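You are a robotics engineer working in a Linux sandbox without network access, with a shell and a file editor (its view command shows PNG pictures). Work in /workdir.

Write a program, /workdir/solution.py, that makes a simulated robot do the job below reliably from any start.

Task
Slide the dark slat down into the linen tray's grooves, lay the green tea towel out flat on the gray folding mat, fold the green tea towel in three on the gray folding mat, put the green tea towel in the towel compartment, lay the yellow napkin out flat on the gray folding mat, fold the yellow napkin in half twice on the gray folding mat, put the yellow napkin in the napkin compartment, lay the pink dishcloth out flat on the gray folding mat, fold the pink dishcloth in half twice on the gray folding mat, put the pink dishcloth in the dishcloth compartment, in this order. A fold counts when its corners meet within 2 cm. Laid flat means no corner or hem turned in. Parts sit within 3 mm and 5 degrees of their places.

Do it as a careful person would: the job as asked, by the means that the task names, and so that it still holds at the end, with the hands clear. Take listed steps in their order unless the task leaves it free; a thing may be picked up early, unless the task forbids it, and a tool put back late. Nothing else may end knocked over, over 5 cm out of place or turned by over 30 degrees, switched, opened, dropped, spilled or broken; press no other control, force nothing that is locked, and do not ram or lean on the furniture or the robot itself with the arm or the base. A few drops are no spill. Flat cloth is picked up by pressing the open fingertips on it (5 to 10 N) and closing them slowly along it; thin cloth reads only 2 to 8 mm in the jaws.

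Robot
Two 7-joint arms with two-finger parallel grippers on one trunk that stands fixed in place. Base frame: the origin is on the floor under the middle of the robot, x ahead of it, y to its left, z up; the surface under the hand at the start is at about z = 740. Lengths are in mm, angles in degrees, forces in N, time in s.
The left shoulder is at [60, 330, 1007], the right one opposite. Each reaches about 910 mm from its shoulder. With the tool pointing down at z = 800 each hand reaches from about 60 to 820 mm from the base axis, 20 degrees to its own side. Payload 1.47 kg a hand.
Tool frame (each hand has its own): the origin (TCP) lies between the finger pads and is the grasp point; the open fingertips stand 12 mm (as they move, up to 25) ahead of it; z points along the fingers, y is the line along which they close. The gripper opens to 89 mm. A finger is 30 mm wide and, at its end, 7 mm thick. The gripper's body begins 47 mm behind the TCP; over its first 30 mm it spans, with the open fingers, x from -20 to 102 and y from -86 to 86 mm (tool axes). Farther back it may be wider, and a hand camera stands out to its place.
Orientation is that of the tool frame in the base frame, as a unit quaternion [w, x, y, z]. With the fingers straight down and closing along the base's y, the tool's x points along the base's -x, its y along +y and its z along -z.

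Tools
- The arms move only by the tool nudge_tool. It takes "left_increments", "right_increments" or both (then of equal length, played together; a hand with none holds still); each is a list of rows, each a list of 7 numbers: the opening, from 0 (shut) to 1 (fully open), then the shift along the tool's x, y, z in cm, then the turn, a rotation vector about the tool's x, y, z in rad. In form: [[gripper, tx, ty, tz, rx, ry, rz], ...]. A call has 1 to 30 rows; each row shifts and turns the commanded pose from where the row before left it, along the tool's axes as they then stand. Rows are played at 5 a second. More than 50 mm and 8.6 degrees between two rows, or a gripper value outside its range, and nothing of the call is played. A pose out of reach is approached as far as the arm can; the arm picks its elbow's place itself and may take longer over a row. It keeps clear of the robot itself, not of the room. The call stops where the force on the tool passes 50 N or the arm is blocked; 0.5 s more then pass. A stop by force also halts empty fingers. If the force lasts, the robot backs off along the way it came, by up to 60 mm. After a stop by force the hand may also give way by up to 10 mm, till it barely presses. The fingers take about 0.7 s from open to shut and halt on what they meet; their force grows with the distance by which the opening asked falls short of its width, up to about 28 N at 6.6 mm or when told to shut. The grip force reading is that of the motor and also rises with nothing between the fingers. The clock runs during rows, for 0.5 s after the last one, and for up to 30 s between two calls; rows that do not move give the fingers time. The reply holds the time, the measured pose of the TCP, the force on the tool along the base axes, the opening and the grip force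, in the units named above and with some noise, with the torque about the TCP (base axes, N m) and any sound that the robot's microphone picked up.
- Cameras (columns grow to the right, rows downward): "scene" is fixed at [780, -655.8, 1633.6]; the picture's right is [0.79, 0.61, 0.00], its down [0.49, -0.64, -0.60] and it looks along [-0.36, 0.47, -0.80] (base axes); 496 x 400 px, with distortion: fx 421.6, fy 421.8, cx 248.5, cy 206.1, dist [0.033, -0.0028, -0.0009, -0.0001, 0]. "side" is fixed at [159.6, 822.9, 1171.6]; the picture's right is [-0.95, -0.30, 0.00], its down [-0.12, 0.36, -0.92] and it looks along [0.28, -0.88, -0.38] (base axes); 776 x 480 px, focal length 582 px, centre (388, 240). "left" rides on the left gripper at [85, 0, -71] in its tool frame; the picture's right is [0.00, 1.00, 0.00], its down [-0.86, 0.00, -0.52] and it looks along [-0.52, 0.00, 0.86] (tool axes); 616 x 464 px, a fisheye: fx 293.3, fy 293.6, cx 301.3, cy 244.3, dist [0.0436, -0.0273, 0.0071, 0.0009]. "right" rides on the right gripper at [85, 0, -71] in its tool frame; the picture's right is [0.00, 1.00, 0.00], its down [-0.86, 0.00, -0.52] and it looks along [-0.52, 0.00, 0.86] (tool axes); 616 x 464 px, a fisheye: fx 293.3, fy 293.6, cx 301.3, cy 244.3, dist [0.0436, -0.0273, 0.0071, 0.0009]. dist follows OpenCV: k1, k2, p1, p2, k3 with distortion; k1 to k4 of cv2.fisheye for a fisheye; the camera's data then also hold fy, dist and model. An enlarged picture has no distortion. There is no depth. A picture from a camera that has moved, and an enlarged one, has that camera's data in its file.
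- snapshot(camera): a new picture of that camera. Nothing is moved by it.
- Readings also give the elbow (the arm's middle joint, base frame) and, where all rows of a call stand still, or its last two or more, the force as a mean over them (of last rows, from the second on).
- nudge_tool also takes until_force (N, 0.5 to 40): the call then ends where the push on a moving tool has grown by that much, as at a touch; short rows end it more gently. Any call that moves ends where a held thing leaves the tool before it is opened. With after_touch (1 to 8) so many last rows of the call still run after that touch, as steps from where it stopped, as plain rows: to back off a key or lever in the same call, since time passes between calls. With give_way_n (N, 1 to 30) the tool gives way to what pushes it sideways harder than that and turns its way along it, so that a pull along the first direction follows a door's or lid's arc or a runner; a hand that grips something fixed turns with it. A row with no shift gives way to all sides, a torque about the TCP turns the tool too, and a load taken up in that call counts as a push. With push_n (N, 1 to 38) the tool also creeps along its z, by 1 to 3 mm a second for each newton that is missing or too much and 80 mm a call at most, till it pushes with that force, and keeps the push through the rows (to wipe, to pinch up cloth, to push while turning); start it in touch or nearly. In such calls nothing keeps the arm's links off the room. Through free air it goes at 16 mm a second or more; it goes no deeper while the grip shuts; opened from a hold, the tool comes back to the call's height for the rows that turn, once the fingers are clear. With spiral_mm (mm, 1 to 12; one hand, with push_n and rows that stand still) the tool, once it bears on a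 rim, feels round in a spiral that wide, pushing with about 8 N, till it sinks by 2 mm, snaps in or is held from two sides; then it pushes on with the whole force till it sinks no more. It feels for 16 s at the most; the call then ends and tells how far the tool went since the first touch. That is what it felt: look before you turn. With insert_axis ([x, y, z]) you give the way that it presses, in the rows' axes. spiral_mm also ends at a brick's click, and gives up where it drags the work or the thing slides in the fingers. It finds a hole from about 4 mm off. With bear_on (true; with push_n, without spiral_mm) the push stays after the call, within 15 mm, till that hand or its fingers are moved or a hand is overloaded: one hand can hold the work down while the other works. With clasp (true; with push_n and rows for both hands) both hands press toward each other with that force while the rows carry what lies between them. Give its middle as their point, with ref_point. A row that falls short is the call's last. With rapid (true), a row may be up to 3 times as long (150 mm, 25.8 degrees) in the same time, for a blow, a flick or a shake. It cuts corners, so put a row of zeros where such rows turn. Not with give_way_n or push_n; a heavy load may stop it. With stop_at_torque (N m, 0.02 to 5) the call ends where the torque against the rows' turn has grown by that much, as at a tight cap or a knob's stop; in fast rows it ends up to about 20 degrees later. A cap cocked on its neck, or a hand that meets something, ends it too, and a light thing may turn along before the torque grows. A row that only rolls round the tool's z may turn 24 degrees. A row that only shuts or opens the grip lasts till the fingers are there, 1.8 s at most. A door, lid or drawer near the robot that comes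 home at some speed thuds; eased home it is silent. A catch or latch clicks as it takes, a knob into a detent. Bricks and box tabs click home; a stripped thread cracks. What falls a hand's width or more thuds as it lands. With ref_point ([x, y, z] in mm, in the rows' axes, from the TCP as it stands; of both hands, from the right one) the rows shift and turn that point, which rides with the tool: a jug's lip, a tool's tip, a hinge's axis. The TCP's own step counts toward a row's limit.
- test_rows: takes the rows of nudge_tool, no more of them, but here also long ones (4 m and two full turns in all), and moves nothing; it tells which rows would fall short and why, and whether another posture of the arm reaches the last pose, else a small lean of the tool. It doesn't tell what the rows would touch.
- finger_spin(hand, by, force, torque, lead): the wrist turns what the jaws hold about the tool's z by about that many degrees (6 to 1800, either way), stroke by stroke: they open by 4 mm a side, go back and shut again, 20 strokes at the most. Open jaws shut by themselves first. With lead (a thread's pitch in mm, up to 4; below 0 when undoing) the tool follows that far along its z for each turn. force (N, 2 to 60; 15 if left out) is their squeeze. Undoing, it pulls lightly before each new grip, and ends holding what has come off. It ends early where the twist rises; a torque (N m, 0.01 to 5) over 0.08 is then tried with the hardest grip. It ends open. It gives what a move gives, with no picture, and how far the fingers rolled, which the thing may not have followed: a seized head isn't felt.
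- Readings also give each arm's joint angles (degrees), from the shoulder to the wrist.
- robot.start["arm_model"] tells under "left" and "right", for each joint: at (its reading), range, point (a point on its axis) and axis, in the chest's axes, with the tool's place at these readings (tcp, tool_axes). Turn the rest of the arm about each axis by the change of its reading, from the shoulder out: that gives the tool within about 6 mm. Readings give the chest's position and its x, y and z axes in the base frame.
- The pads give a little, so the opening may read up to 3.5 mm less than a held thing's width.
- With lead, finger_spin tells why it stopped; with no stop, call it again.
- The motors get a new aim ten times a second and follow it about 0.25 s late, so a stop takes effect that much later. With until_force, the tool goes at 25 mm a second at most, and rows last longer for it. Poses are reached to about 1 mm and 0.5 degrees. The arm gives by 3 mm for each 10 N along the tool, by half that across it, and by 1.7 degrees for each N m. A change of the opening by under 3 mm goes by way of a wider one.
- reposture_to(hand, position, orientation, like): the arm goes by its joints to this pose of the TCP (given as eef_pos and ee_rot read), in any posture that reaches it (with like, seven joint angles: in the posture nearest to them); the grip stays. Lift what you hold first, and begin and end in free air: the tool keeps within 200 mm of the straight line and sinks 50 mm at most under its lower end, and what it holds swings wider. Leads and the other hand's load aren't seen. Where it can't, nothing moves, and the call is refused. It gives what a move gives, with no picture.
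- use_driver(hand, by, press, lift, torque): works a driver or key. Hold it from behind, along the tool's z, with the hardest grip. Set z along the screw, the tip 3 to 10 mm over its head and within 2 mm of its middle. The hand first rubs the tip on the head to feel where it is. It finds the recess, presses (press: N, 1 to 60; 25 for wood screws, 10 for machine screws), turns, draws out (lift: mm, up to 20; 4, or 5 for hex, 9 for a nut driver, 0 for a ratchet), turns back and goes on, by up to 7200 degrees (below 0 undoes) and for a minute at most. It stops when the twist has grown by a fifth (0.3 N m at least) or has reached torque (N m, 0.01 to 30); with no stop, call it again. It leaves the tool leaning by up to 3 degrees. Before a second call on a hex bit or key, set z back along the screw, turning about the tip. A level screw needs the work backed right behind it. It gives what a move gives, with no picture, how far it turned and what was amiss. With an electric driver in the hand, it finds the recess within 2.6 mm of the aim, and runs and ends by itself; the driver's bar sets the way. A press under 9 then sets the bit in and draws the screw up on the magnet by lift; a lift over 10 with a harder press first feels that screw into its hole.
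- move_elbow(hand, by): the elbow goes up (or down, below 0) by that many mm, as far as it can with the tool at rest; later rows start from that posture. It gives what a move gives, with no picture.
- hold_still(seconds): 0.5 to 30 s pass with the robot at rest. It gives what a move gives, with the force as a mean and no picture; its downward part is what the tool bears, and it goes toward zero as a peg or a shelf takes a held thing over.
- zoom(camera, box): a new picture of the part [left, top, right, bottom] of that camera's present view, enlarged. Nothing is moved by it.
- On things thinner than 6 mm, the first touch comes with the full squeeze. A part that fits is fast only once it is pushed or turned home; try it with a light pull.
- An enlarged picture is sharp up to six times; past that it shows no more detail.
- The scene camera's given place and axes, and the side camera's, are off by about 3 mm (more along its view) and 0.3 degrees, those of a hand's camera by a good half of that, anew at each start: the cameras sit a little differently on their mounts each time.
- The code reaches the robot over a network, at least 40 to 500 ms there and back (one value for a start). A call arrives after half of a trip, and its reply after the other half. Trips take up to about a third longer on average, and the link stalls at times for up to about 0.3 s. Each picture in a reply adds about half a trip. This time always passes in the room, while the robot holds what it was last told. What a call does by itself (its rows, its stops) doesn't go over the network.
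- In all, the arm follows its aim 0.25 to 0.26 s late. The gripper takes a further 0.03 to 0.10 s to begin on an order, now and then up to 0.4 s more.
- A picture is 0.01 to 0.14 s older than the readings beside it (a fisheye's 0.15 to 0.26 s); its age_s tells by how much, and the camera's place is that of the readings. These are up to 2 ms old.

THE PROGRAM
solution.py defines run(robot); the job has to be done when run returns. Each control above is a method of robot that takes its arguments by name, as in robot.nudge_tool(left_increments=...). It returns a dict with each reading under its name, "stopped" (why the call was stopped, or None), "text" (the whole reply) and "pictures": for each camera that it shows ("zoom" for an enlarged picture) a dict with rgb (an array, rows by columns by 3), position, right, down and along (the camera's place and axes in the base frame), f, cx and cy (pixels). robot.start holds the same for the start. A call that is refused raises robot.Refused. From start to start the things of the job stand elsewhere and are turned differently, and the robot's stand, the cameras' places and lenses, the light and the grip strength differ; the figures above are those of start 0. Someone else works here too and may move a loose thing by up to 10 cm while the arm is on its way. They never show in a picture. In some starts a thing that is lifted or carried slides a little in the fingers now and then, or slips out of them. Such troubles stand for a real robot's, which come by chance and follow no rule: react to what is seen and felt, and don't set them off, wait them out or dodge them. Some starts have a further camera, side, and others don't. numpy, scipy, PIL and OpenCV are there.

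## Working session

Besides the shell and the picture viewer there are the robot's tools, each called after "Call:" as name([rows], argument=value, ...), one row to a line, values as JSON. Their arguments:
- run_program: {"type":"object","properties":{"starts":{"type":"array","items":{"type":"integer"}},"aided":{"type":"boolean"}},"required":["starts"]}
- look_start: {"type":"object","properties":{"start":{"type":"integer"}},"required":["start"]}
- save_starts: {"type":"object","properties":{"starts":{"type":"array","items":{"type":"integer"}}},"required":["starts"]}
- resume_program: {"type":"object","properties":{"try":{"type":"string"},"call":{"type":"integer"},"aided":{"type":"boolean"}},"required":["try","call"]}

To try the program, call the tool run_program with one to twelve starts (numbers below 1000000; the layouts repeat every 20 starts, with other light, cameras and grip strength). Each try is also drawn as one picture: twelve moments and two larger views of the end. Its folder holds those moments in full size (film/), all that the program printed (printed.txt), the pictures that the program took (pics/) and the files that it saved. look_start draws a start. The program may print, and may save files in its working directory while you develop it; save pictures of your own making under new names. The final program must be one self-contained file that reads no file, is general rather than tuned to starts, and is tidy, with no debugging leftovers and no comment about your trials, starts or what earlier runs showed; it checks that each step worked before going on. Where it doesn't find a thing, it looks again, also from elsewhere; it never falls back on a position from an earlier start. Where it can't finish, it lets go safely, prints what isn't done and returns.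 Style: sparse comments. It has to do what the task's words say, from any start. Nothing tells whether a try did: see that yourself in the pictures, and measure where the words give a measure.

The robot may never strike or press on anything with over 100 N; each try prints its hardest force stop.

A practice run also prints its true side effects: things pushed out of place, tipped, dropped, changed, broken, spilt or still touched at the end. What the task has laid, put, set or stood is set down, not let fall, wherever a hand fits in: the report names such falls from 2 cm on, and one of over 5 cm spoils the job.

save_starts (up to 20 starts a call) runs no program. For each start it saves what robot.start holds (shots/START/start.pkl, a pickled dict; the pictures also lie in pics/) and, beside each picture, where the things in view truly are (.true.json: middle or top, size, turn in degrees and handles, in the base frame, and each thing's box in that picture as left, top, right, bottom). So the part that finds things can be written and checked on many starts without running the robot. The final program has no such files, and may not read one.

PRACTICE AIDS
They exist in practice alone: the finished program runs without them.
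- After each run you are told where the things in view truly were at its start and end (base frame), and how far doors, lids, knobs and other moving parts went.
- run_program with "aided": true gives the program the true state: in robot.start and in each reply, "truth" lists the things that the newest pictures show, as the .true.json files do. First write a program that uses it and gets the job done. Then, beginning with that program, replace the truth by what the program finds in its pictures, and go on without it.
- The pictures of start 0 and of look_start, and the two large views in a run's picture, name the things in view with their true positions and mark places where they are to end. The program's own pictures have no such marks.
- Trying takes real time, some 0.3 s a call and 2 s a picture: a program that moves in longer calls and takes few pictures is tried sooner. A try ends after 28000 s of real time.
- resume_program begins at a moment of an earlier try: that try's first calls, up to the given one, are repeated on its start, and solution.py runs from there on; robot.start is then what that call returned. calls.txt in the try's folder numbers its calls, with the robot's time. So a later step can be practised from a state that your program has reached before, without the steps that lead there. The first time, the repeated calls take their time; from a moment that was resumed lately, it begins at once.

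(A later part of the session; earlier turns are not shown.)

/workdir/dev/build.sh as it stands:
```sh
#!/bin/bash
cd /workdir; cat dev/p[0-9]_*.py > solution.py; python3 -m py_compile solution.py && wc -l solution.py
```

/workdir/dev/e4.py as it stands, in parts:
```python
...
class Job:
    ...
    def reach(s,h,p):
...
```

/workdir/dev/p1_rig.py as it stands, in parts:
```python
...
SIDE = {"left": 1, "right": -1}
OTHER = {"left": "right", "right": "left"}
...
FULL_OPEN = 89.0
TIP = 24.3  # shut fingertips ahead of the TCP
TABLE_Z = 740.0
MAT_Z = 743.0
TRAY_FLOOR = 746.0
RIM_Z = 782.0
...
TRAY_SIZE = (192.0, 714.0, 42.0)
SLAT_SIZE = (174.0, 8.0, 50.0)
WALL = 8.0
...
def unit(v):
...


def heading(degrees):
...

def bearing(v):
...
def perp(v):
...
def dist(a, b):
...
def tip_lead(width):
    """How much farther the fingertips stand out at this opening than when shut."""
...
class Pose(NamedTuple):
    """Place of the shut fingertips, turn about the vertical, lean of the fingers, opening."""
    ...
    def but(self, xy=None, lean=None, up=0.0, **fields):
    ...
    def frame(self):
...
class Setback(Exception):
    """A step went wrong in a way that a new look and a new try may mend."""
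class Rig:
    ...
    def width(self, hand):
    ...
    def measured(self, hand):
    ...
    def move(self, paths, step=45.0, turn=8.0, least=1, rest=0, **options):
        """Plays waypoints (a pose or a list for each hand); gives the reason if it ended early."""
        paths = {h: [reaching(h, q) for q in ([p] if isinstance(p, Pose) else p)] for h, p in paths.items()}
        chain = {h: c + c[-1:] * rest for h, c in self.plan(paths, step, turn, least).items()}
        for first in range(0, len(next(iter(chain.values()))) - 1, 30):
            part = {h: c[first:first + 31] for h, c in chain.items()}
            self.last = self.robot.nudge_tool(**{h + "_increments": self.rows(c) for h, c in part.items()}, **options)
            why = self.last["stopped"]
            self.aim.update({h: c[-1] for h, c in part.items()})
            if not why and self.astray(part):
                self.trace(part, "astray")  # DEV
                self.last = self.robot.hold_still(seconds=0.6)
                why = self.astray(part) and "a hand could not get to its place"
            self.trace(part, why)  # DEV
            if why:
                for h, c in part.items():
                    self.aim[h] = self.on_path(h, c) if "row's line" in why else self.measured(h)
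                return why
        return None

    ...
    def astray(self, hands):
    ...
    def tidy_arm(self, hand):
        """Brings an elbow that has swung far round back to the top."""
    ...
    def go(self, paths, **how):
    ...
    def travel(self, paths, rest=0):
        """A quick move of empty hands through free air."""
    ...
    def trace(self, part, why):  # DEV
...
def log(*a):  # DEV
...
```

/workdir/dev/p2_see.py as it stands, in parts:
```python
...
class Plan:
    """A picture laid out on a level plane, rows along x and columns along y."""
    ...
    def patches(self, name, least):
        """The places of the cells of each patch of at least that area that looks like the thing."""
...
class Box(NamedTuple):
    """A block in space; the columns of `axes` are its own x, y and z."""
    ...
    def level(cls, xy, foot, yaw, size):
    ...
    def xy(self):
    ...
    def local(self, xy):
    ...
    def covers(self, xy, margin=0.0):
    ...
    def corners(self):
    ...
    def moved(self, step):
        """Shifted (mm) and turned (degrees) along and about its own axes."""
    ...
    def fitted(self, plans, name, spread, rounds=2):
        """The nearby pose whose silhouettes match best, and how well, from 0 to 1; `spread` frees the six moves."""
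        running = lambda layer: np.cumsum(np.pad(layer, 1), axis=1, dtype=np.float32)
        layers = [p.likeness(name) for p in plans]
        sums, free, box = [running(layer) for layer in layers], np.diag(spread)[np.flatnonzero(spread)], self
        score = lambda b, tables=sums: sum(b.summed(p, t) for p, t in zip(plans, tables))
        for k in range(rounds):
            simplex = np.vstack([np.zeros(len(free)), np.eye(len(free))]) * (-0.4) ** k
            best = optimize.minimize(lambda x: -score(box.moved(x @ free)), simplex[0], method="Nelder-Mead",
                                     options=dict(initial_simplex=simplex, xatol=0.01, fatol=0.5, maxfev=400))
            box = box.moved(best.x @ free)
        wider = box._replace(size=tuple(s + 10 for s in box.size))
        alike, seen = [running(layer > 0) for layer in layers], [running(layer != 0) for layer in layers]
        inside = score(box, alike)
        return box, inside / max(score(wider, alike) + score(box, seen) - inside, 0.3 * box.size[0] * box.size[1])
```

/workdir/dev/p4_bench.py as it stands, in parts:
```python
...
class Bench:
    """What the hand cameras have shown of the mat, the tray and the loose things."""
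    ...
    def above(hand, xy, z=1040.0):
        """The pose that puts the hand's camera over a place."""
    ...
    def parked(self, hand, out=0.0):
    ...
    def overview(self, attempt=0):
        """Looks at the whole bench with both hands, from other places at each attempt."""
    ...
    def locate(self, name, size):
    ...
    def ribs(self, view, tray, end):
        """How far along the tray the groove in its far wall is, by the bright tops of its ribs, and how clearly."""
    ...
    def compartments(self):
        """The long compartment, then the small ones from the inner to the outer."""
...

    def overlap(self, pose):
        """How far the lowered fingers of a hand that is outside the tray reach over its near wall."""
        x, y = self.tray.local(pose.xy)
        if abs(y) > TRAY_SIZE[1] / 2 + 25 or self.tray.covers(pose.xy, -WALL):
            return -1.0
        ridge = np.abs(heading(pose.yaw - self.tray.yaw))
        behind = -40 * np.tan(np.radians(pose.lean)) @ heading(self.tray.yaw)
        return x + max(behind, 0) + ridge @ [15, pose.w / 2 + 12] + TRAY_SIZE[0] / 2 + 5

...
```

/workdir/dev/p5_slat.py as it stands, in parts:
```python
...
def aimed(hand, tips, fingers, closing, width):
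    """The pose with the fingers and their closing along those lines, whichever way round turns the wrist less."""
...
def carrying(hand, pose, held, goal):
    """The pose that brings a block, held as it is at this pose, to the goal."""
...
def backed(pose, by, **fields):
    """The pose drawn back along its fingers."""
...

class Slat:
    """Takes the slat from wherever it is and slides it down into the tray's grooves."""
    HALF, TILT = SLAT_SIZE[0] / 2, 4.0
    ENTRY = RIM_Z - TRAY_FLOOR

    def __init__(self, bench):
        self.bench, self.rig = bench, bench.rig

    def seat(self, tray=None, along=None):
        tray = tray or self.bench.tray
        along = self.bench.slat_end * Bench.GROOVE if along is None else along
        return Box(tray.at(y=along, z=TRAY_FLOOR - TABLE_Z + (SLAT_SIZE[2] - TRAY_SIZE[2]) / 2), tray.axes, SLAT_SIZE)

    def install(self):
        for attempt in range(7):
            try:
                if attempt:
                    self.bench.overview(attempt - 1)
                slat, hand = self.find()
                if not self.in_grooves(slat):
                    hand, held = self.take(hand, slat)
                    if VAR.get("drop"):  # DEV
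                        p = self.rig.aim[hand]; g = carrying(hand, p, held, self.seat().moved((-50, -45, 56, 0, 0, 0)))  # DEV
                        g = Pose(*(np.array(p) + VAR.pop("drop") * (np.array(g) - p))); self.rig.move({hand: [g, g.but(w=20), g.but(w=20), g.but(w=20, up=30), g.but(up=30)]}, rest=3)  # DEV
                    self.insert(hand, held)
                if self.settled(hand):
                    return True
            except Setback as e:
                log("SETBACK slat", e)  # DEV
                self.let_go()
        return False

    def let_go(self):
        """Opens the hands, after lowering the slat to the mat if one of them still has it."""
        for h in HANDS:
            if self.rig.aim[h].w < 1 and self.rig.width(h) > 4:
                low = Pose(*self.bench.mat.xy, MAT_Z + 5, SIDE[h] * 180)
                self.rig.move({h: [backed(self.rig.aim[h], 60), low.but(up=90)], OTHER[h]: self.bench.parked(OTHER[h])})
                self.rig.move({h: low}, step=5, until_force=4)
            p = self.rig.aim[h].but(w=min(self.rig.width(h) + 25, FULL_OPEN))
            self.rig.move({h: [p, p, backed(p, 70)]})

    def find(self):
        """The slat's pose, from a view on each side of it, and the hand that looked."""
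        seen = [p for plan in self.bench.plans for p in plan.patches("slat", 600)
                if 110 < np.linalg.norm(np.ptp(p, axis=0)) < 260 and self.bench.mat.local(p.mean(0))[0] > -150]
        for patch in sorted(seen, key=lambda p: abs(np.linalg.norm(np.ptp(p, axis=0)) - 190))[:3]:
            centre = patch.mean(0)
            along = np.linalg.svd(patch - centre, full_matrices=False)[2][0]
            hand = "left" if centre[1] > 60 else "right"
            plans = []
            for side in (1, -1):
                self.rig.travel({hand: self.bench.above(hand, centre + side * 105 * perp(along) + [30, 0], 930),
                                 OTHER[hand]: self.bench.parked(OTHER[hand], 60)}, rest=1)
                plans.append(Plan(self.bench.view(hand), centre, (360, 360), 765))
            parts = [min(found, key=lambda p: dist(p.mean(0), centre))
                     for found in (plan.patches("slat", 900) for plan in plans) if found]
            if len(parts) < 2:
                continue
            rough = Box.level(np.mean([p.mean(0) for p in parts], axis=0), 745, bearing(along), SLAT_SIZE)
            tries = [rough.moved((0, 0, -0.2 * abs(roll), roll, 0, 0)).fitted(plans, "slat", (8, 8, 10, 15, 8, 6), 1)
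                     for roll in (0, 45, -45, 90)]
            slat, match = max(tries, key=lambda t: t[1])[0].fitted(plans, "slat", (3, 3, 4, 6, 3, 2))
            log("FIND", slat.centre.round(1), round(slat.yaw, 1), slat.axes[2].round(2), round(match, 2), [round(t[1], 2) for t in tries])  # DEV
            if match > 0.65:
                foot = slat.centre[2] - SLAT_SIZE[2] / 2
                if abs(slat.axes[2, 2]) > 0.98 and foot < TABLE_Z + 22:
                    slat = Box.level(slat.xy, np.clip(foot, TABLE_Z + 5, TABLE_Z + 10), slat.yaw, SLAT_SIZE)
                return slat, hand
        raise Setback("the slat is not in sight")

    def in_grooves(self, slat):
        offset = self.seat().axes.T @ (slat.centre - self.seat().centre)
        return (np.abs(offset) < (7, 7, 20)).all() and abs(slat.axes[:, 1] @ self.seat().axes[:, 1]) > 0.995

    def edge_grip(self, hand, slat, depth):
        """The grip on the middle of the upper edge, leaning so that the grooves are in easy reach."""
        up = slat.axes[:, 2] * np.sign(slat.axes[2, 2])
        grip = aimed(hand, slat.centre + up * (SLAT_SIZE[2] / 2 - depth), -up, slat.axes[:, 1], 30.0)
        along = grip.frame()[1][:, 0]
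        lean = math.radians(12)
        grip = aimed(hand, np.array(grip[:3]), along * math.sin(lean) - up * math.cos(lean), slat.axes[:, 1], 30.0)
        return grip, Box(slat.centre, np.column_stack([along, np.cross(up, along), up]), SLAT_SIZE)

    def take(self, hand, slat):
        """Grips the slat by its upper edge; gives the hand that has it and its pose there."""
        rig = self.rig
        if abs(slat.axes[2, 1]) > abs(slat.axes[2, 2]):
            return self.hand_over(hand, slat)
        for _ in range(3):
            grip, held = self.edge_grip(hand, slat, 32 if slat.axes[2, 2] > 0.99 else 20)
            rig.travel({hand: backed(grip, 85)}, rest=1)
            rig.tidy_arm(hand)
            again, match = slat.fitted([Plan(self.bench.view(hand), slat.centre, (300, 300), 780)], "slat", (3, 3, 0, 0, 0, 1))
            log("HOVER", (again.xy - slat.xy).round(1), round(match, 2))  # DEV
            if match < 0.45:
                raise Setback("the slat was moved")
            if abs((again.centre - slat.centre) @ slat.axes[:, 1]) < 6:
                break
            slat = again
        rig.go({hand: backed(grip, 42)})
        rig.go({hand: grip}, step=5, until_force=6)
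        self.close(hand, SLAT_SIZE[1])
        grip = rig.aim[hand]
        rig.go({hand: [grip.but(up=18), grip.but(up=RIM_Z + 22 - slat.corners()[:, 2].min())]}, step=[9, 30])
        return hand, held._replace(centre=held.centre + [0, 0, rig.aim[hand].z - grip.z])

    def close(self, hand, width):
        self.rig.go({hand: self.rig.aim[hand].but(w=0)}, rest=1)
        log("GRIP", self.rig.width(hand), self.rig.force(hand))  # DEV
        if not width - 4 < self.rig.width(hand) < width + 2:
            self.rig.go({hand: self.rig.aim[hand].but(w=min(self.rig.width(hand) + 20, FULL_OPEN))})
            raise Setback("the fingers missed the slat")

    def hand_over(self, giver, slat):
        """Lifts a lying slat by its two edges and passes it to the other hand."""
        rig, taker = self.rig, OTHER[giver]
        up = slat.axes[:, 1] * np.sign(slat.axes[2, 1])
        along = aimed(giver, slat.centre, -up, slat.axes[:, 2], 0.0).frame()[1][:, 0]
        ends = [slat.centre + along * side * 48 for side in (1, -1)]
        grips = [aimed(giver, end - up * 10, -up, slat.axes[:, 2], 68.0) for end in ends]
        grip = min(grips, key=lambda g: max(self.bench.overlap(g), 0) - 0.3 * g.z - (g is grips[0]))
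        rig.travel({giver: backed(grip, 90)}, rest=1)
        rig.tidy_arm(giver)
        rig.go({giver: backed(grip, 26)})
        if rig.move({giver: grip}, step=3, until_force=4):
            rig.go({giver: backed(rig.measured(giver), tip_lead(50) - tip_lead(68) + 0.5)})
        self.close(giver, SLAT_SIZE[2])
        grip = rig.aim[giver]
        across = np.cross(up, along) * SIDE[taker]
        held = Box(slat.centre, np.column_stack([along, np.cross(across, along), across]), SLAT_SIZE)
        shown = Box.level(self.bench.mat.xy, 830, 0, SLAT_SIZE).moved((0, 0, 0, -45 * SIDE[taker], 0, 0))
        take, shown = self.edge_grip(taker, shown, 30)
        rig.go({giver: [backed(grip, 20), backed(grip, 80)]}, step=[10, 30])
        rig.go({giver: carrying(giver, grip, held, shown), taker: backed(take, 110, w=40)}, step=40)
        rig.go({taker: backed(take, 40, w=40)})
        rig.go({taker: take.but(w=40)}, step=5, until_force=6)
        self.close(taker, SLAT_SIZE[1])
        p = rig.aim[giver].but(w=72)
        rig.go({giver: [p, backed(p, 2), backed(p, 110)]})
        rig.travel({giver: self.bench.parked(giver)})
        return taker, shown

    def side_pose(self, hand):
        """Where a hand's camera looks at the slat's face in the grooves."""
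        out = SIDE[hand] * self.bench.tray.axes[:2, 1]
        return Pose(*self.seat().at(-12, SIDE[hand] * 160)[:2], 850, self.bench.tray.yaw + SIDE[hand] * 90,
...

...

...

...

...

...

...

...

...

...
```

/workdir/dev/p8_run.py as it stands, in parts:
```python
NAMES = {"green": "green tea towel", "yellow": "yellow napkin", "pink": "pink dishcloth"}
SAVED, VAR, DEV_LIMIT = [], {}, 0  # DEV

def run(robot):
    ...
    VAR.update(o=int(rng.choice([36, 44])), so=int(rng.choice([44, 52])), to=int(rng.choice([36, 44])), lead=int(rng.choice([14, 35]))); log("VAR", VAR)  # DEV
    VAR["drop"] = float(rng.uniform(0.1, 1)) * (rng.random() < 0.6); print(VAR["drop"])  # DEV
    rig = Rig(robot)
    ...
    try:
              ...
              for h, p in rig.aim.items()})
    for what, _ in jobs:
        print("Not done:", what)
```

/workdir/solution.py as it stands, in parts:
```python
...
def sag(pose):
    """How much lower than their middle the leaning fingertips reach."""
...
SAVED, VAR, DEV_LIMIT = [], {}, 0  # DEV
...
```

View /tmp/o.png

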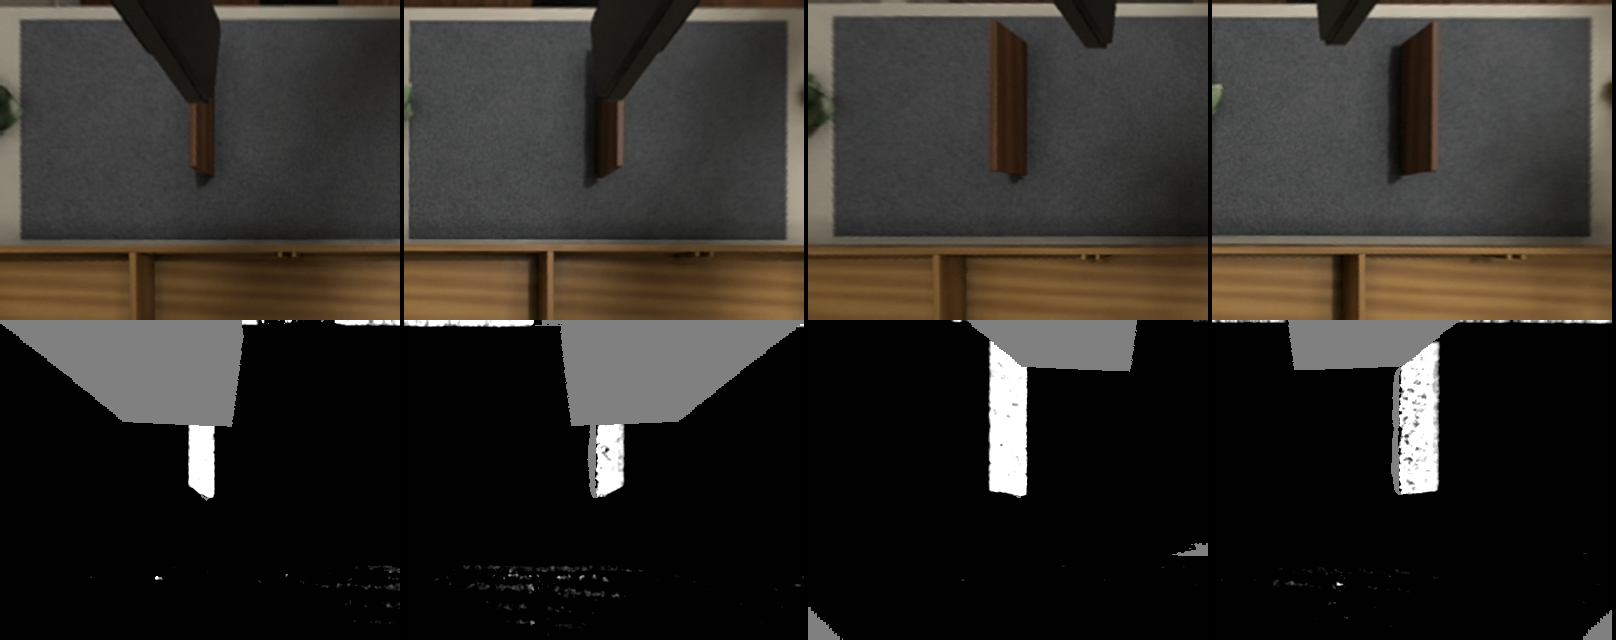

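```bash
cd /workdir; python3 - <<'EOF'
p='dev/p5_slat.py'; s=open(p).read()
head=s[:s.index('class Slat:')]
body='''class Slat:
    """Takes the slat from wherever it is and slides it down into the tray's grooves."""
    HALF, TILT = SLAT_SIZE[0] / 2, 4.0
    ENTRY = RIM_Z - TRAY_FLOOR
    CARRY = 50.0  # over the rim, with room for the slat to slide in the fingers

    def __init__(self, bench):
        self.bench, self.rig = bench, bench.rig
        self.hand = self.grip = self.held = None  # who has the slat, and both their poses at one moment

    def seat(self, tray=None, along=None):
        tray = tray or self.bench.tray
        along = self.bench.slat_end * Bench.GROOVE if along is None else along
        return Box(tray.at(y=along, z=TRAY_FLOOR - TABLE_Z + (SLAT_SIZE[2] - TRAY_SIZE[2]) / 2), tray.axes, SLAT_SIZE)

    def pose_for(self, goal):
        return carrying(self.hand, self.grip, self.held, goal)

    def install(self):
        """One hand inserts the slat while the one at the tray's near end watches."""
        worker, missed = "right" if self.bench.slat_end > 0 else "left", None
        for attempt in range(14):
            try:
                if attempt:
                    self.bench.overview(1 + attempt // 4)
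                    self.bench.tray = self.bench.locate("tray", TRAY_SIZE) or self.bench.tray
                slat = self.find()
                self.hand = worker if SIDE[worker] * slat.xy[1] > -200 else OTHER[worker]
                if not self.in_grooves(slat):
                    stuck, missed = missed is not None and dist(missed, slat.centre) < 12, slat.centre
                    if not self.take(slat, stuck):
                        missed = None
                        continue
                    missed = None
                    if VAR.get("drop"):  # DEV
                        hand = self.hand; p = self.rig.aim[hand]; g = self.pose_for(self.seat().moved((-15, -45, 86, 0, 0, 0)))  # DEV
                        g = Pose(*(np.array(p) + VAR.pop("drop") * (np.array(g) - p))); self.rig.move({hand: [g, g.but(w=20), g.but(w=20), g.but(w=20, up=30), g.but(up=30)]}, rest=3); self.check()  # DEV
                    if self.hand != worker or abs(slat.axes[2, 2]) < 0.95:
                        self.let_go()
                        continue
                    self.insert()
                if self.settled():
                    return True
            except Setback as e:
                log("SETBACK slat", e)  # DEV
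                self.let_go()
        return False

    def let_go(self):
        """Opens the hands, after standing the slat on the mat if one of them has it."""
        rig, hand = self.rig, self.hand
        if self.held and rig.aim[hand].w < 1 and rig.width(hand) > 4:
            low = self.pose_for(Box.level(self.bench.mat.xy, MAT_Z - 12, self.bench.mat.yaw, SLAT_SIZE))
            high = max(rig.aim[hand].z, low.z + 105)
            rig.move({hand: [rig.aim[hand].but(z=high), low.but(z=high), low.but(up=55)],
                      OTHER[hand]: self.bench.parked(OTHER[hand])}, rest=1)
            rig.move({hand: low}, step=5, until_force=4)
        self.held = None
        opened = {h: p.but(w=min(rig.width(h) + 25, FULL_OPEN)) for h, p in rig.aim.items()}
        rig.move({h: [p, p, backed(p, 70 * (p.z < 920))] for h, p in opened.items()})

    def find(self):
        """The slat's pose, from a view on each side of it."""
        mat = self.bench.mat
        seen = [p for plan in self.bench.plans for p in plan.patches("slat", 600)
                if 80 < np.linalg.norm(np.ptp(p, axis=0)) < 260
                and mat.local(p.mean(0))[0] > -140 and dist(p.mean(0), mat.xy) < 580]
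        for patch in sorted(seen, key=lambda p: abs(np.linalg.norm(np.ptp(p, axis=0)) - 190))[:3]:
            centre = patch.mean(0)
            along = np.linalg.svd(patch - centre, full_matrices=False)[2][0]
            hand = "left" if centre[1] > 60 else "right"
            plans = []
            for side in (1, -1):
                self.rig.travel({hand: self.bench.above(hand, centre + side * 105 * perp(along) + [30, 0], 930),
                                 OTHER[hand]: self.bench.parked(OTHER[hand], 60)}, rest=1)
                plans.append(Plan(self.bench.view(hand), centre, (360, 360), 765))
            parts = [min(found, key=lambda p: dist(p.mean(0), centre))
                     for found in (plan.patches("slat", 500) for plan in plans) if found]
            if not parts:
                continue
            rough = Box.level(np.mean([p.mean(0) for p in parts], axis=0), 745, bearing(along), SLAT_SIZE)
            tries = [rough.moved((0, 0, -0.2 * abs(roll), roll, 0, 0)).fitted(plans, "slat", (8, 8, 10, 15, 8, 6), 1)
                     for roll in (0, 45, -45, 90)]
            slat, match = max(tries, key=lambda t: t[1])[0].fitted(plans, "slat", (3, 3, 4, 6, 3, 2))
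            log("FIND", slat.centre.round(1), round(slat.yaw, 1), slat.axes[2].round(2), round(match, 2))  # DEV
            if match > 0.65 and TABLE_Z - 5 < slat.centre[2] < RIM_Z + 32:
                return self.at_rest(slat, plans)
        raise Setback("the slat is not in sight")

    def at_rest(self, slat, plans):
        """A slat that nearly stands or nearly lies on the bench does so exactly."""
        floor, height = self.bench.floor(slat.xy), slat.centre[2]
        if abs(slat.axes[2, 2]) > 0.98 and height < floor + 45:
            return Box.level(slat.xy, np.clip(height - SLAT_SIZE[2] / 2, floor + 3, floor + 10), slat.yaw, SLAT_SIZE)
        if height < floor + 10:
            lying = Box.level(slat.xy, floor + (SLAT_SIZE[1] - SLAT_SIZE[2]) / 2, slat.yaw, SLAT_SIZE)
            return lying.moved((0, 0, 0, 90, 0, 0)).fitted(plans, "slat", (3, 0, 3, 0, 2, 0))[0]
        return slat

    def in_grooves(self, slat):
        offset = self.seat().axes.T @ (slat.centre - self.seat().centre)
        return (np.abs(offset) < (8, 8, 20)).all() and abs(slat.axes[:, 1] @ self.seat().axes[:, 1]) > 0.995

    def take(self, slat, stuck):
        """Gets the slat into a hand by its upper edge, or else only drags it into the open; tells which."""
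        if abs(slat.axes[2, 2]) > 0.85 and not stuck:
            self.take_standing(slat)
            return True
        up = slat.axes[:, 1] * np.sign(slat.axes[2, 1])
        grips = [aimed(self.hand, slat.at(x) - up * 8, -up, slat.axes[:, 2], 68.0) for x in (48, -48)]
        grips = [grip for grip in grips if not self.bench.in_wall(grip)]
        if grips and up[2] > 0.88 and not stuck:
            self.take_lying(slat, min(grips, key=lambda grip: dist(grip.xy, self.bench.mat.xy) - 4 * grip.z))
            return True
        self.drag(slat)
        return False

    def edge_grip(self, hand, slat, depth):
        """The grip on the middle of the upper edge, leaning so that the grooves are in easy reach."""
        up = slat.axes[:, 2] * np.sign(slat.axes[2, 2])
        grip = aimed(hand, slat.centre + up * (SLAT_SIZE[2] / 2 - depth), -up, slat.axes[:, 1], 30.0)
        along = grip.frame()[1][:, 0]
        lean = math.radians(12)
        grip = aimed(hand, np.array(grip[:3]), along * math.sin(lean) - up * math.cos(lean), slat.axes[:, 1], 30.0)
        return grip, Box(slat.centre, np.column_stack([along, np.cross(up, along), up]), SLAT_SIZE)

    def take_standing(self, slat):
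        rig, hand = self.rig, self.hand
        for _ in range(3):
            grip, held = self.edge_grip(hand, slat, 32)
            rig.travel({hand: backed(grip, 85)}, rest=1)
            rig.tidy_arm(hand)
            plan = Plan(self.bench.view(hand), slat.centre, (300, 300), 780)
            again, match = slat.fitted([plan], "slat", (3, 3, 0, 0, 0, 1))
            log("HOVER", (again.xy - slat.xy).round(1), round(match, 2))  # DEV
            if match < 0.45:
                raise Setback("the slat was moved")
            if abs((again.centre - slat.centre) @ slat.axes[:, 1]) < 6:
                break
            slat = again
        rig.go({hand: backed(grip, 42)})
        self.close(hand, grip, SLAT_SIZE[1], 1.5)
        self.grip, self.held = rig.aim[hand], held
        rise = RIM_Z + self.CARRY - slat.corners()[:, 2].min()
        rig.go({hand: [self.grip.but(up=18), self.grip.but(up=rise)]}, step=[9, 35])

    def close(self, hand, grip, width, back):
        """Feels its way to the grip, draws back a little from whatever it meets, and shuts the fingers."""
        rig = self.rig
        if rig.move({hand: grip}, step=5, until_force=5):
            rig.go({hand: backed(rig.measured(hand), back)})
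        rig.go({hand: rig.aim[hand].but(w=0)}, rest=1)
        log("GRIP", rig.width(hand), rig.force(hand))  # DEV
        if not width - 4 < rig.width(hand) < width + 2:
            rig.go({hand: rig.aim[hand].but(w=min(rig.width(hand) + 20, FULL_OPEN))})
            raise Setback("the fingers missed the slat")

    def take_lying(self, slat, grip):
        """Lifts the slat by its two edges and passes it to the other hand."""
        rig, giver, taker = self.rig, self.hand, OTHER[self.hand]
        rig.travel({giver: backed(grip, 100)}, rest=1)
        rig.tidy_arm(giver)
        rig.go({giver: backed(grip, 50)})
        self.close(giver, grip, SLAT_SIZE[2], tip_lead(SLAT_SIZE[2]) - tip_lead(grip.w))
        grip = rig.aim[giver]
        along, _, down = grip.frame()[1].T
        across = np.cross(along, down) * SIDE[taker]
        held = Box(slat.centre, np.column_stack([along, np.cross(across, along), across]), SLAT_SIZE)
        shown = Box.level(self.bench.mat.xy, 830, 0, SLAT_SIZE).moved((0, 0, 0, -45 * SIDE[taker], 0, 0))
        take, shown = self.edge_grip(taker, shown, 30)
        rig.go({giver: [backed(grip, 20), backed(grip, 90)]}, step=[10, 30])
        rig.go({giver: carrying(giver, grip, held, shown), taker: backed(take, 110, w=40)}, step=40)
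        rig.go({taker: backed(take, 40, w=40)})
        self.close(taker, take.but(w=40), SLAT_SIZE[1], 1.5)
        self.hand, self.grip, self.held = taker, rig.aim[taker], shown
        p = rig.aim[giver].but(w=72)
        rig.go({giver: [p, backed(p, 2), backed(p, 110)]})
        rig.travel({giver: self.bench.parked(giver)})

    def drag(self, slat):
        """Draws the slat away from walls with the shut fingertips, so that it lies flat and free."""
        rig, bench, hand = self.rig, self.bench, self.hand
        goal, far = bench.mat.xy, 80.0
        if bench.tray.covers(slat.xy, -WALL):
            goal, far = min((box.xy for box in bench.compartments()), key=lambda xy: dist(xy, slat.xy)), 50.0
        shift = unit(goal - slat.xy) * np.clip(dist(goal, slat.xy), 20, far)
        down, across = np.array([0, 0, -1.0]), np.array([*perp(heading(slat.yaw)), 0])
        spots = [aimed(hand, slat.at(x, 0, z), down, across, 0.0) for x in (0, 40, -40) for z in (0, 12, -12)]
        spot = min(spots, key=lambda p: 100 * bench.in_wall(p) + 0.3 * dist(p.xy, goal) + dist(p[:3], slat.centre) / 4)
        rig.travel({hand: spot.but(up=110)}, rest=1)
        rig.tidy_arm(hand)
        rig.go({hand: spot.but(z=max(spot.z + 30, RIM_Z + 10))})
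        rig.move({hand: spot.but(z=bench.floor(spot.xy) + 3)}, step=5, until_force=4)
        rig.move({hand: rig.aim[hand].but(xy=spot.xy + shift)}, step=6, push_n=5)
        rig.aim[hand] = rig.measured(hand)
        rig.travel({hand: rig.aim[hand].but(up=110)}, rest=1)

    def side_pose(self, hand):
        """Where a hand's camera looks at the slat's face in the grooves."""
        out = SIDE[hand] * self.bench.tray.axes[:2, 1]
        return Pose(*self.seat().at(-12, SIDE[hand] * 160)[:2], 850, self.bench.tray.yaw + SIDE[hand] * 90,
                    *(-50 * out), FULL_OPEN)

    def from_side(self, hand, lift):
        """The slat's offset along itself, its height over its seat and its tilt, against the tray in one picture."""
        plan = Plan(self.bench.view(hand), self.seat().centre, (360, 640), 790 + lift / 4)
        seat = self.seat(self.bench.tray.fitted([plan], "tray", (3, 3, 3, 0, 0, 1))[0])
        slat, match = seat.moved((0, 0, lift, 0, 0, 0)).fitted([plan], "slat", (5, 0, 7, 0, 4, 0), 3)
        shift, _, height = seat.axes.T @ (slat.centre - seat.centre)
        log("SIDE %.1f %.1f tilt %.1f match %.2f" % (shift, height - lift, -math.degrees(math.asin(slat.axes[2, 0])), match), (seat.centre - self.seat().centre).round(1))  # DEV
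        return shift, height, -math.degrees(math.asin(slat.axes[2, 0])), match

    def groove(self):
        """The slat's seat as the camera of the hand that holds it shows it."""
        rig, bench, hand, other = self.rig, self.bench, self.hand, OTHER[self.hand]
        for _ in range(3):
            beside = self.seat().moved((-15, SIDE[hand] * 45, self.ENTRY + self.CARRY, 0, 0, 0))
            rig.go({hand: self.pose_for(beside), other: backed(self.side_pose(other), 60).but(up=30)}, step=40, rest=1)
            self.check()
            view = bench.view(hand)
            plan = Plan(view, beside.centre, (460, 800), 775, 1.5)
            tray, match = bench.tray.fitted([plan], "tray", (8, 8, 0, 0, 0, 1))
            log("FRONT", (tray.xy - bench.tray.xy).round(1), round(tray.yaw, 2), round(match, 2))  # DEV
            if match < 0.85:
                raise Setback("the tray is not where it was")
            if np.abs(tray.corners() - bench.tray.corners()).max() < 14:
                break
            bench.tray = tray
        along, clearness = bench.ribs(view, tray, bench.slat_end)
        there = Box(beside.centre + rig.measured(hand).frame()[0] - rig.aim[hand].frame()[0], beside.axes, SLAT_SIZE)
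        plan = Plan(view, beside.centre, (260, 80), beside.centre[2] + 12, 0.5)
        shown, match = there.fitted([plan], "slat", (3, 2, 3, 0, 0, 0))
        aside = (shown.centre - there.centre) @ there.axes[:, 1] if match > 0.5 else 0.0
        log("RIBS %.1f %.2f aside %.1f %.2f" % (along, clearness, aside, match), "y", round(tray.at(y=along - aside)[1], 1))  # DEV
        return self.seat(tray, along - aside) if clearness > 0.2 else self.seat()

    def line_up(self, seat):
        """Brings the slat over the grooves in two steps, and sees at each how it sits in the fingers."""
        rig, hand, other = self.rig, self.hand, OTHER[self.hand]
        for over in (self.CARRY, 15):
            rig.go({hand: self.pose_for(seat.moved((0, 0, self.ENTRY + over, 0, 0, 0))),
                    other: self.side_pose(other).but(up=over - 15)}, step=30, rest=2)
            shift, height, tilt, match = self.from_side(other, self.ENTRY + over)
            if match < 0.55:
                raise Setback("the slat is not where the fingers should have it")
            error = seat.axes.T @ np.subtract(rig.measured(hand)[:3], rig.aim[hand][:3])
            self.grip, self.held = rig.aim[hand], seat.moved((shift - error[0], 0, height - error[2], 0, tilt, 0))
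            if (self.grip[:3] - self.held.centre) @ self.held.axes[:, 2] > 15 \\
                    or not -3 < self.pose_for(seat).lean @ seat.axes[:2, 0] < 26:
                raise Setback("the slat has slid in the fingers")

    def insert(self):
        """Dips the far end into its groove, moves it to the wall, levels the slat and pushes it down."""
        rig, hand = self.rig, self.hand
        for aside in (0.0, 0.0, 1.5, -1.5, 3.0, -3.0):
            seat = self.groove()
            self.line_up(seat)

            def at(shift, depth, tilt=0.0):
                slat = seat.moved((0, 0, 0, 0, tilt, 0))
                corner = seat.at(self.HALF + shift, aside, self.ENTRY - depth - SLAT_SIZE[2] / 2)
                return self.pose_for(slat._replace(centre=slat.centre + corner - slat.at(self.HALF, 0, -SLAT_SIZE[2] / 2)))

            rig.go({hand: at(-2, -5, self.TILT)}, step=8)
            if not self.feel(at(-2, 6.5, self.TILT), 2.0, 3.0):
                self.feel(at(4.5, 6.5, self.TILT), 1.0, 2.0)
                shift = np.subtract(rig.measured(hand)[:3], at(0, 6.5, self.TILT)[:3]) @ seat.axes[:, 0] - 0.6
                log("WALL %.1f" % shift)  # DEV
                rig.go({hand: at(shift, 6.5, 2.6)})
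                if not self.feel([at(shift, 6.5), at(shift, 12)], 1.5, 4.0, turn=0.5) \\
                        and self.push_home(at(shift, self.ENTRY)):
                    return self.release()
            log("BLOCKED", np.round(rig.measured(hand)[:3], 1), rig.force(hand), rig.last[hand + "_moment"])  # DEV
            rig.go({hand: [rig.aim[hand].but(z=self.grip.z), rig.aim[hand].but(z=self.grip.z + 35)]}, step=[10, 35])
        raise Setback("the slat does not enter the grooves")

    def feel(self, path, step, force, turn=8.0):
        """A slow move with the slat; tells whether it met something."""
        why = self.rig.move({self.hand: path}, step=step, turn=turn, until_force=force)
        self.check()
        return bool(why)

    def check(self):
        if self.rig.width(self.hand) < 3:
            raise Setback("the slat slipped out")

    def push_home(self, home):
        for force in (7, 11):
            self.feel(home.but(up=-3), 4.0, force)
            log("HOME %.1f" % (self.rig.measured(self.hand).z - home.z), self.rig.force(self.hand))  # DEV
            if self.rig.measured(self.hand).z < home.z + 5:
                return True
        return self.rig.measured(self.hand).z < home.z + 12

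    def release(self):
        p, self.held = self.rig.aim[self.hand].but(w=28), None
        self.rig.go({self.hand: [p, p.but(up=2), p.but(up=70)]})

    def settled(self):
        """Presses on the slat's top to feel that it is down, and checks from the side that it is level."""
        rig, hand, other = self.rig, self.hand, OTHER[self.hand]
        top = Pose(*self.seat().xy, TRAY_FLOOR + SLAT_SIZE[2], self.bench.tray.yaw + SIDE[hand] * 180, 8, 0, 0)
        for force in (6, 14):
            rig.travel({hand: top.but(up=45), other: self.side_pose(other)}, rest=1)
            rig.go({hand: top.but(up=20)})
            rig.move({hand: top.but(up=-4)}, step=4, until_force=force)
            proud = rig.measured(hand).z - sag(top) - top.z
            rig.go({hand: top.but(up=75)}, rest=1)
            shift, height, tilt, match = self.from_side(other, 0.0)
            log("PROUD %.1f" % proud)  # DEV
            down = match > 0.6 and abs(shift) < 6 and abs(tilt) < 2 and (proud < 2.2 or height < 2)
            if down:
                break
        rig.travel({hand: top.but(up=160), other: backed(self.side_pose(other), 150)})
        return down
'''
open(p,'w').write(head+body)

p='dev/p4_bench.py'; s=open(p).read()
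s=s.replace('''    def overlap(self, pose):''','''    def in_wall(self, pose):
        """Whether the fingers at this pose would stand in a wall of the tray."""
        tcp, axes = pose.frame()
        points = tcp + np.array([(x, side * (pose.w / 2 + 8 + 0.45 * back), TIP - back) for x in (-15, 0, 15)
                                 for side in np.linspace(-1, 1, 13) for back in (0, 18, 36)]) @ axes.T
        inside = np.any([box.covers(points[:, :2], -3) for box in self.compartments()], axis=0)
        return bool((self.tray.covers(points[:, :2], 3) & ~inside & (points[:, 2] < RIM_Z + 2)).any())

    def overlap(self, pose):''')
open(p,'w').write(s)

p='dev/p2_see.py'; s=open(p).read()
s=s.replace('''            best = optimize.minimize(lambda x: -score(box.moved(x @ free)), simplex[0], method="Nelder-Mead",
                                     options=dict(initial_simplex=simplex, xatol=0.01, fatol=0.5, maxfev=400))
''','''            best = optimize.minimize(lambda x: -score(box.moved(x @ free)), simplex[0], method="Nelder-Mead",
                                     bounds=[(-6, 6)] * len(free),
                                     options=dict(initial_simplex=simplex, xatol=0.01, fatol=0.5, maxfev=400))
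''')
open(p,'w').write(s)

p='dev/p1_rig.py'; s=open(p).read()
s=s.replace('''                why = self.astray(part) and "a hand could not get to its place"
''','''                if self.astray(part):
                    self.trace(part, "astray")  # DEV
                    self.aim.update({h: self.measured(h) for h in part if np.linalg.norm(self.force(h)) < 6})
                    return "a hand could not get to its place"
''')
open(p,'w').write(s)
EOF
grep -n "push_n" runs/0*/solution.py | head -3; python3 -c "import scipy; print(scipy.__version__)"
```

```text
runs/002_start0/solution.py:69:    r=g.move(right=(None,None,0.,10),push_n=7)
runs/003_start0/solution.py:62:    g.move(**{h:(None,None,0.,5)},push_n=force); g.state(h,'shut')
runs/005_start0/solution.py:168:            if why or "push_n" in options:
1.16.1
```

```bash
cd /workdir; python3 - <<'EOF'
p='dev/p5_slat.py'; s=open(p).read()
s=s.replace("if abs(slat.axes[2, 2]) > 0.85 and not stuck:","if abs(slat.axes[2, 2]) > (0.999 if stuck else 0.85):")
open(p,'w').write(s)
p='dev/p8_run.py'; s=open(p).read()
s=s.replace('SAVED, VAR, DEV_LIMIT = [], {}, 0','SAVED, VAR, DEV_LIMIT = [], {}, 0')
s=s.replace("(rng.random() < 0.6); print(VAR[\"drop\"])","(rng.random() < 0.75); log(VAR[\"drop\"])")
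s=s.replace('''    for what, _ in jobs:
''','''    jobs = jobs[:1]  # DEV
    for what, _ in jobs:
''')
open(p,'w').write(s)
EOF
dev/build.sh; python3 -m pyflakes solution.py 2>/dev/null | head
```

```text
1630 solution.py
```

Call:
run_program(starts=[22,23,26,29,30,31,32,33])

```text
start 22: the program ran to its end; ended at 312 s after 188 calls; force stops 0; side effects: none; picture: runs/014_start22/film.png
truly, at the start (base frame, mm): dark slat middle [499.0, -445.0, 773.0], turned -2.0 degrees; green tea towel middle [374.0, -418.0, 758.0]; gray folding mat top [401.0, -70.0, 743.0], turned -90.0 degrees; towel compartment top [652.0, -314.0, 746.0], turned -90.0 degrees; yellow napkin middle [387.0, 293.0, 759.0]; napkin compartment top [652.0, -53.0, 746.0], turned -90.0 degrees; pink dishcloth middle [540.0, 346.0, 756.0]; dishcloth compartment top [652.0, 131.0, 746.0], turned -90.0 degrees; linen tray middle [652.0, -130.0, 761.0], turned -90.0 degrees; slat stand middle [499.0, -445.0, 751.0], turned -2.0 degrees
truly, at the end (base frame, mm): dark slat middle [525.0, -359.0, 760.0], turned -91.0 degrees; green tea towel middle [374.0, -418.0, 758.0]; gray folding mat top [401.0, -70.0, 743.0], turned -90.0 degrees; towel compartment top [652.0, -314.0, 746.0], turned -90.0 degrees; yellow napkin middle [387.0, 293.0, 759.0]; napkin compartment top [652.0, -53.0, 746.0], turned -90.0 degrees; pink dishcloth middle [540.0, 346.0, 756.0]; dishcloth compartment top [652.0, 131.0, 746.0], turned -90.0 degrees; slat stand middle [501.0, -446.0, 751.0], turned -1.0 degrees; linen tray middle [652.0, -130.0, 761.0], turned -90.0 degrees
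Not done: sliding the slat into the grooves

start 23: the program ran to its end; ended at 146 s after 101 calls; force stops 0; side effects: none; picture: runs/014_start23/film.png
truly, at the start (base frame, mm): dark slat middle [469.0, -459.0, 773.0], turned 10.0 degrees; green tea towel middle [374.0, -418.0, 758.0]; gray folding mat top [401.0, -70.0, 743.0], turned -90.0 degrees; towel compartment top [652.0, -314.0, 746.0], turned -90.0 degrees; yellow napkin middle [387.0, 293.0, 759.0]; napkin compartment top [652.0, -53.0, 746.0], turned -90.0 degrees; pink dishcloth middle [540.0, 346.0, 756.0]; dishcloth compartment top [652.0, 131.0, 746.0], turned -90.0 degrees; linen tray middle [652.0, -130.0, 761.0], turned -90.0 degrees; slat stand middle [469.0, -459.0, 751.0], turned 10.0 degrees
truly, at the end (base frame, mm): dark slat middle [653.0, 39.0, 771.0], turned -90.0 degrees; green tea towel middle [374.0, -418.0, 758.0]; gray folding mat top [401.0, -70.0, 743.0], turned -90.0 degrees; towel compartment top [652.0, -314.0, 746.0], turned -90.0 degrees; yellow napkin middle [387.0, 293.0, 759.0]; napkin compartment top [652.0, -53.0, 746.0], turned -90.0 degrees; pink dishcloth middle [540.0, 346.0, 756.0]; dishcloth compartment top [652.0, 131.0, 746.0], turned -90.0 degrees; slat stand middle [467.0, -459.0, 751.0], turned 10.0 degrees; linen tray middle [652.0, -130.0, 761.0], turned -90.0 degrees
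138 done  the grooves
Not done: folding and putting away the green tea towel

start 26: the program ran to its end; ended at 130 s after 76 calls; force stops 0; side effects: none; picture: runs/014_start26/film.png
truly, at the start (base frame, mm): dark slat middle [486.0, -482.0, 773.0], turned 18.0 degrees; green tea towel middle [374.0, -418.0, 758.0]; gray folding mat top [401.0, -70.0, 743.0], turned -90.0 degrees; towel compartment top [652.0, -314.0, 746.0], turned -90.0 degrees; yellow napkin middle [387.0, 293.0, 759.0]; napkin compartment top [652.0, -53.0, 746.0], turned -90.0 degrees; pink dishcloth middle [540.0, 346.0, 756.0]; dishcloth compartment top [652.0, 131.0, 746.0], turned -90.0 degrees; linen tray middle [652.0, -130.0, 761.0], turned -90.0 degrees; slat stand middle [486.0, -482.0, 751.0], turned 18.0 degrees
truly, at the end (base frame, mm): dark slat middle [652.0, 39.0, 771.0], turned -90.0 degrees; green tea towel middle [374.0, -418.0, 758.0]; gray folding mat top [401.0, -70.0, 743.0], turned -90.0 degrees; towel compartment top [652.0, -314.0, 746.0], turned -90.0 degrees; yellow napkin middle [387.0, 293.0, 759.0]; napkin compartment top [652.0, -53.0, 746.0], turned -90.0 degrees; pink dishcloth middle [540.0, 346.0, 756.0]; dishcloth compartment top [652.0, 131.0, 746.0], turned -90.0 degrees; slat stand middle [486.0, -482.0, 751.0], turned 18.0 degrees; linen tray middle [652.0, -130.0, 761.0], turned -90.0 degrees
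120 done  the grooves
Not done: folding and putting away the green tea towel

start 29: the program ran to its end; ended at 287 s after 176 calls; force stops 0; side effects: none; picture: runs/014_start29/film.png
truly, at the start (base frame, mm): dark slat middle [457.0, -454.0, 773.0], turned 0.0 degrees; green tea towel middle [374.0, -418.0, 758.0]; gray folding mat top [401.0, -70.0, 743.0], turned -90.0 degrees; towel compartment top [652.0, -314.0, 746.0], turned -90.0 degrees; yellow napkin middle [387.0, 293.0, 759.0]; napkin compartment top [652.0, -53.0, 746.0], turned -90.0 degrees; pink dishcloth middle [540.0, 346.0, 756.0]; dishcloth compartment top [652.0, 131.0, 746.0], turned -90.0 degrees; slat stand middle [457.0, -454.0, 751.0], turned 0.0 degrees; linen tray middle [652.0, -130.0, 761.0], turned -90.0 degrees
truly, at the end (base frame, mm): dark slat middle [651.0, 40.0, 771.0], turned 90.0 degrees; green tea towel middle [374.0, -418.0, 758.0]; gray folding mat top [401.0, -70.0, 743.0], turned -90.0 degrees; towel compartment top [652.0, -314.0, 746.0], turned -90.0 degrees; yellow napkin middle [387.0, 293.0, 759.0]; napkin compartment top [652.0, -53.0, 746.0], turned -90.0 degrees; pink dishcloth middle [540.0, 346.0, 756.0]; dishcloth compartment top [652.0, 131.0, 746.0], turned -90.0 degrees; slat stand middle [456.0, -454.0, 751.0], turned 1.0 degrees; linen tray middle [652.0, -130.0, 761.0], turned -90.0 degrees
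277 done  the grooves
Not done: folding and putting away the green tea towel

start 30: the program ran to its end; ended at 12 s after 10 calls; force stops 0; side effects: none; picture: runs/014_start30/film.png
truly, at the start (base frame, mm): dark slat middle [485.0, -435.0, 773.0], turned -1.0 degrees; green tea towel middle [374.0, -418.0, 758.0]; gray folding mat top [401.0, -70.0, 743.0], turned -90.0 degrees; towel compartment top [652.0, -314.0, 746.0], turned -90.0 degrees; yellow napkin middle [387.0, 293.0, 759.0]; napkin compartment top [652.0, -53.0, 746.0], turned -90.0 degrees; pink dishcloth middle [540.0, 346.0, 756.0]; dishcloth compartment top [652.0, 131.0, 746.0], turned -90.0 degrees; linen tray middle [652.0, -130.0, 761.0], turned -90.0 degrees; slat stand middle [485.0, -435.0, 751.0], turned -1.0 degrees
truly, at the end (base frame, mm): dark slat middle [485.0, -435.0, 773.0], turned -1.0 degrees; green tea towel middle [374.0, -418.0, 758.0]; gray folding mat top [401.0, -70.0, 743.0], turned -90.0 degrees; towel compartment top [652.0, -314.0, 746.0], turned -90.0 degrees; yellow napkin middle [387.0, 293.0, 759.0]; napkin compartment top [652.0, -53.0, 746.0], turned -90.0 degrees; pink dishcloth middle [540.0, 346.0, 756.0]; dishcloth compartment top [652.0, 131.0, 746.0], turned -90.0 degrees; slat stand middle [485.0, -435.0, 751.0], turned -1.0 degrees; linen tray middle [652.0, -130.0, 761.0], turned -90.0 degrees
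Stopped: the tray or the mat is not in sight
Not done: sliding the slat into the grooves

start 31: the program ran to its end; ended at 338 s after 207 calls; force stops 0; side effects: none; picture: runs/014_start31/film.png
truly, at the start (base frame, mm): dark slat middle [491.0, -431.0, 773.0], turned -7.0 degrees; green tea towel middle [374.0, -418.0, 758.0]; gray folding mat top [401.0, -70.0, 743.0], turned -90.0 degrees; towel compartment top [652.0, -314.0, 746.0], turned -90.0 degrees; yellow napkin middle [387.0, 293.0, 759.0]; napkin compartment top [652.0, -53.0, 746.0], turned -90.0 degrees; pink dishcloth middle [540.0, 346.0, 756.0]; dishcloth compartment top [652.0, 131.0, 746.0], turned -90.0 degrees; slat stand middle [491.0, -431.0, 751.0], turned -7.0 degrees; linen tray middle [652.0, -130.0, 761.0], turned -90.0 degrees
truly, at the end (base frame, mm): dark slat middle [652.0, 40.0, 771.0], turned 90.0 degrees; green tea towel middle [374.0, -418.0, 758.0]; gray folding mat top [401.0, -70.0, 743.0], turned -90.0 degrees; towel compartment top [652.0, -314.0, 746.0], turned -90.0 degrees; yellow napkin middle [387.0, 293.0, 759.0]; napkin compartment top [652.0, -53.0, 746.0], turned -90.0 degrees; pink dishcloth middle [540.0, 346.0, 756.0]; dishcloth compartment top [652.0, 131.0, 746.0], turned -90.0 degrees; slat stand middle [491.0, -431.0, 751.0], turned -7.0 degrees; linen tray middle [652.0, -130.0, 761.0], turned -90.0 degrees
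329 done  the grooves
Not done: folding and putting away the green tea towel

start 32: the program ran to its end; ended at 137 s after 102 calls; force stops 0; side effects: none; picture: runs/014_start32/film.png
truly, at the start (base frame, mm): dark slat middle [480.0, -465.0, 773.0], turned -20.0 degrees; green tea towel middle [374.0, -418.0, 758.0]; gray folding mat top [401.0, -70.0, 743.0], turned -90.0 degrees; towel compartment top [652.0, -314.0, 746.0], turned -90.0 degrees; yellow napkin middle [387.0, 293.0, 759.0]; napkin compartment top [652.0, -53.0, 746.0], turned -90.0 degrees; pink dishcloth middle [540.0, 346.0, 756.0]; dishcloth compartment top [652.0, 131.0, 746.0], turned -90.0 degrees; linen tray middle [652.0, -130.0, 761.0], turned -90.0 degrees; slat stand middle [480.0, -465.0, 751.0], turned -20.0 degrees
truly, at the end (base frame, mm): dark slat middle [653.0, 39.0, 771.0], turned 90.0 degrees; green tea towel middle [374.0, -418.0, 758.0]; gray folding mat top [401.0, -70.0, 743.0], turned -90.0 degrees; towel compartment top [652.0, -314.0, 746.0], turned -90.0 degrees; yellow napkin middle [387.0, 293.0, 759.0]; napkin compartment top [652.0, -53.0, 746.0], turned -90.0 degrees; pink dishcloth middle [540.0, 346.0, 756.0]; dishcloth compartment top [652.0, 131.0, 746.0], turned -90.0 degrees; slat stand middle [482.0, -466.0, 751.0], turned -20.0 degrees; linen tray middle [652.0, -130.0, 761.0], turned -90.0 degrees
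130 done  the grooves
Not done: folding and putting away the green tea towel

start 33: the program ran to its end; ended at 58 s after 38 calls; force stops 0; side effects: none; picture: runs/014_start33/film.png
truly, at the start (base frame, mm): dark slat middle [498.0, -494.0, 773.0], turned 18.0 degrees; green tea towel middle [374.0, -418.0, 758.0]; gray folding mat top [401.0, -70.0, 743.0], turned -90.0 degrees; towel compartment top [652.0, -314.0, 746.0], turned -90.0 degrees; yellow napkin middle [387.0, 293.0, 759.0]; napkin compartment top [652.0, -53.0, 746.0], turned -90.0 degrees; pink dishcloth middle [540.0, 346.0, 756.0]; dishcloth compartment top [652.0, 131.0, 746.0], turned -90.0 degrees; linen tray middle [652.0, -130.0, 761.0], turned -90.0 degrees; slat stand middle [498.0, -494.0, 751.0], turned 18.0 degrees
truly, at the end (base frame, mm): dark slat middle [652.0, 39.0, 771.0], turned 90.0 degrees; green tea towel middle [374.0, -418.0, 758.0]; gray folding mat top [401.0, -70.0, 743.0], turned -90.0 degrees; towel compartment top [652.0, -314.0, 746.0], turned -90.0 degrees; yellow napkin middle [387.0, 293.0, 759.0]; napkin compartment top [652.0, -53.0, 746.0], turned -90.0 degrees; pink dishcloth middle [540.0, 346.0, 756.0]; dishcloth compartment top [652.0, 131.0, 746.0], turned -90.0 degrees; slat stand middle [499.0, -493.0, 751.0], turned 18.0 degrees; linen tray middle [652.0, -130.0, 761.0], turned -90.0 degrees
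50 done  the grooves
Not done: folding and putting away the green tea towel
```

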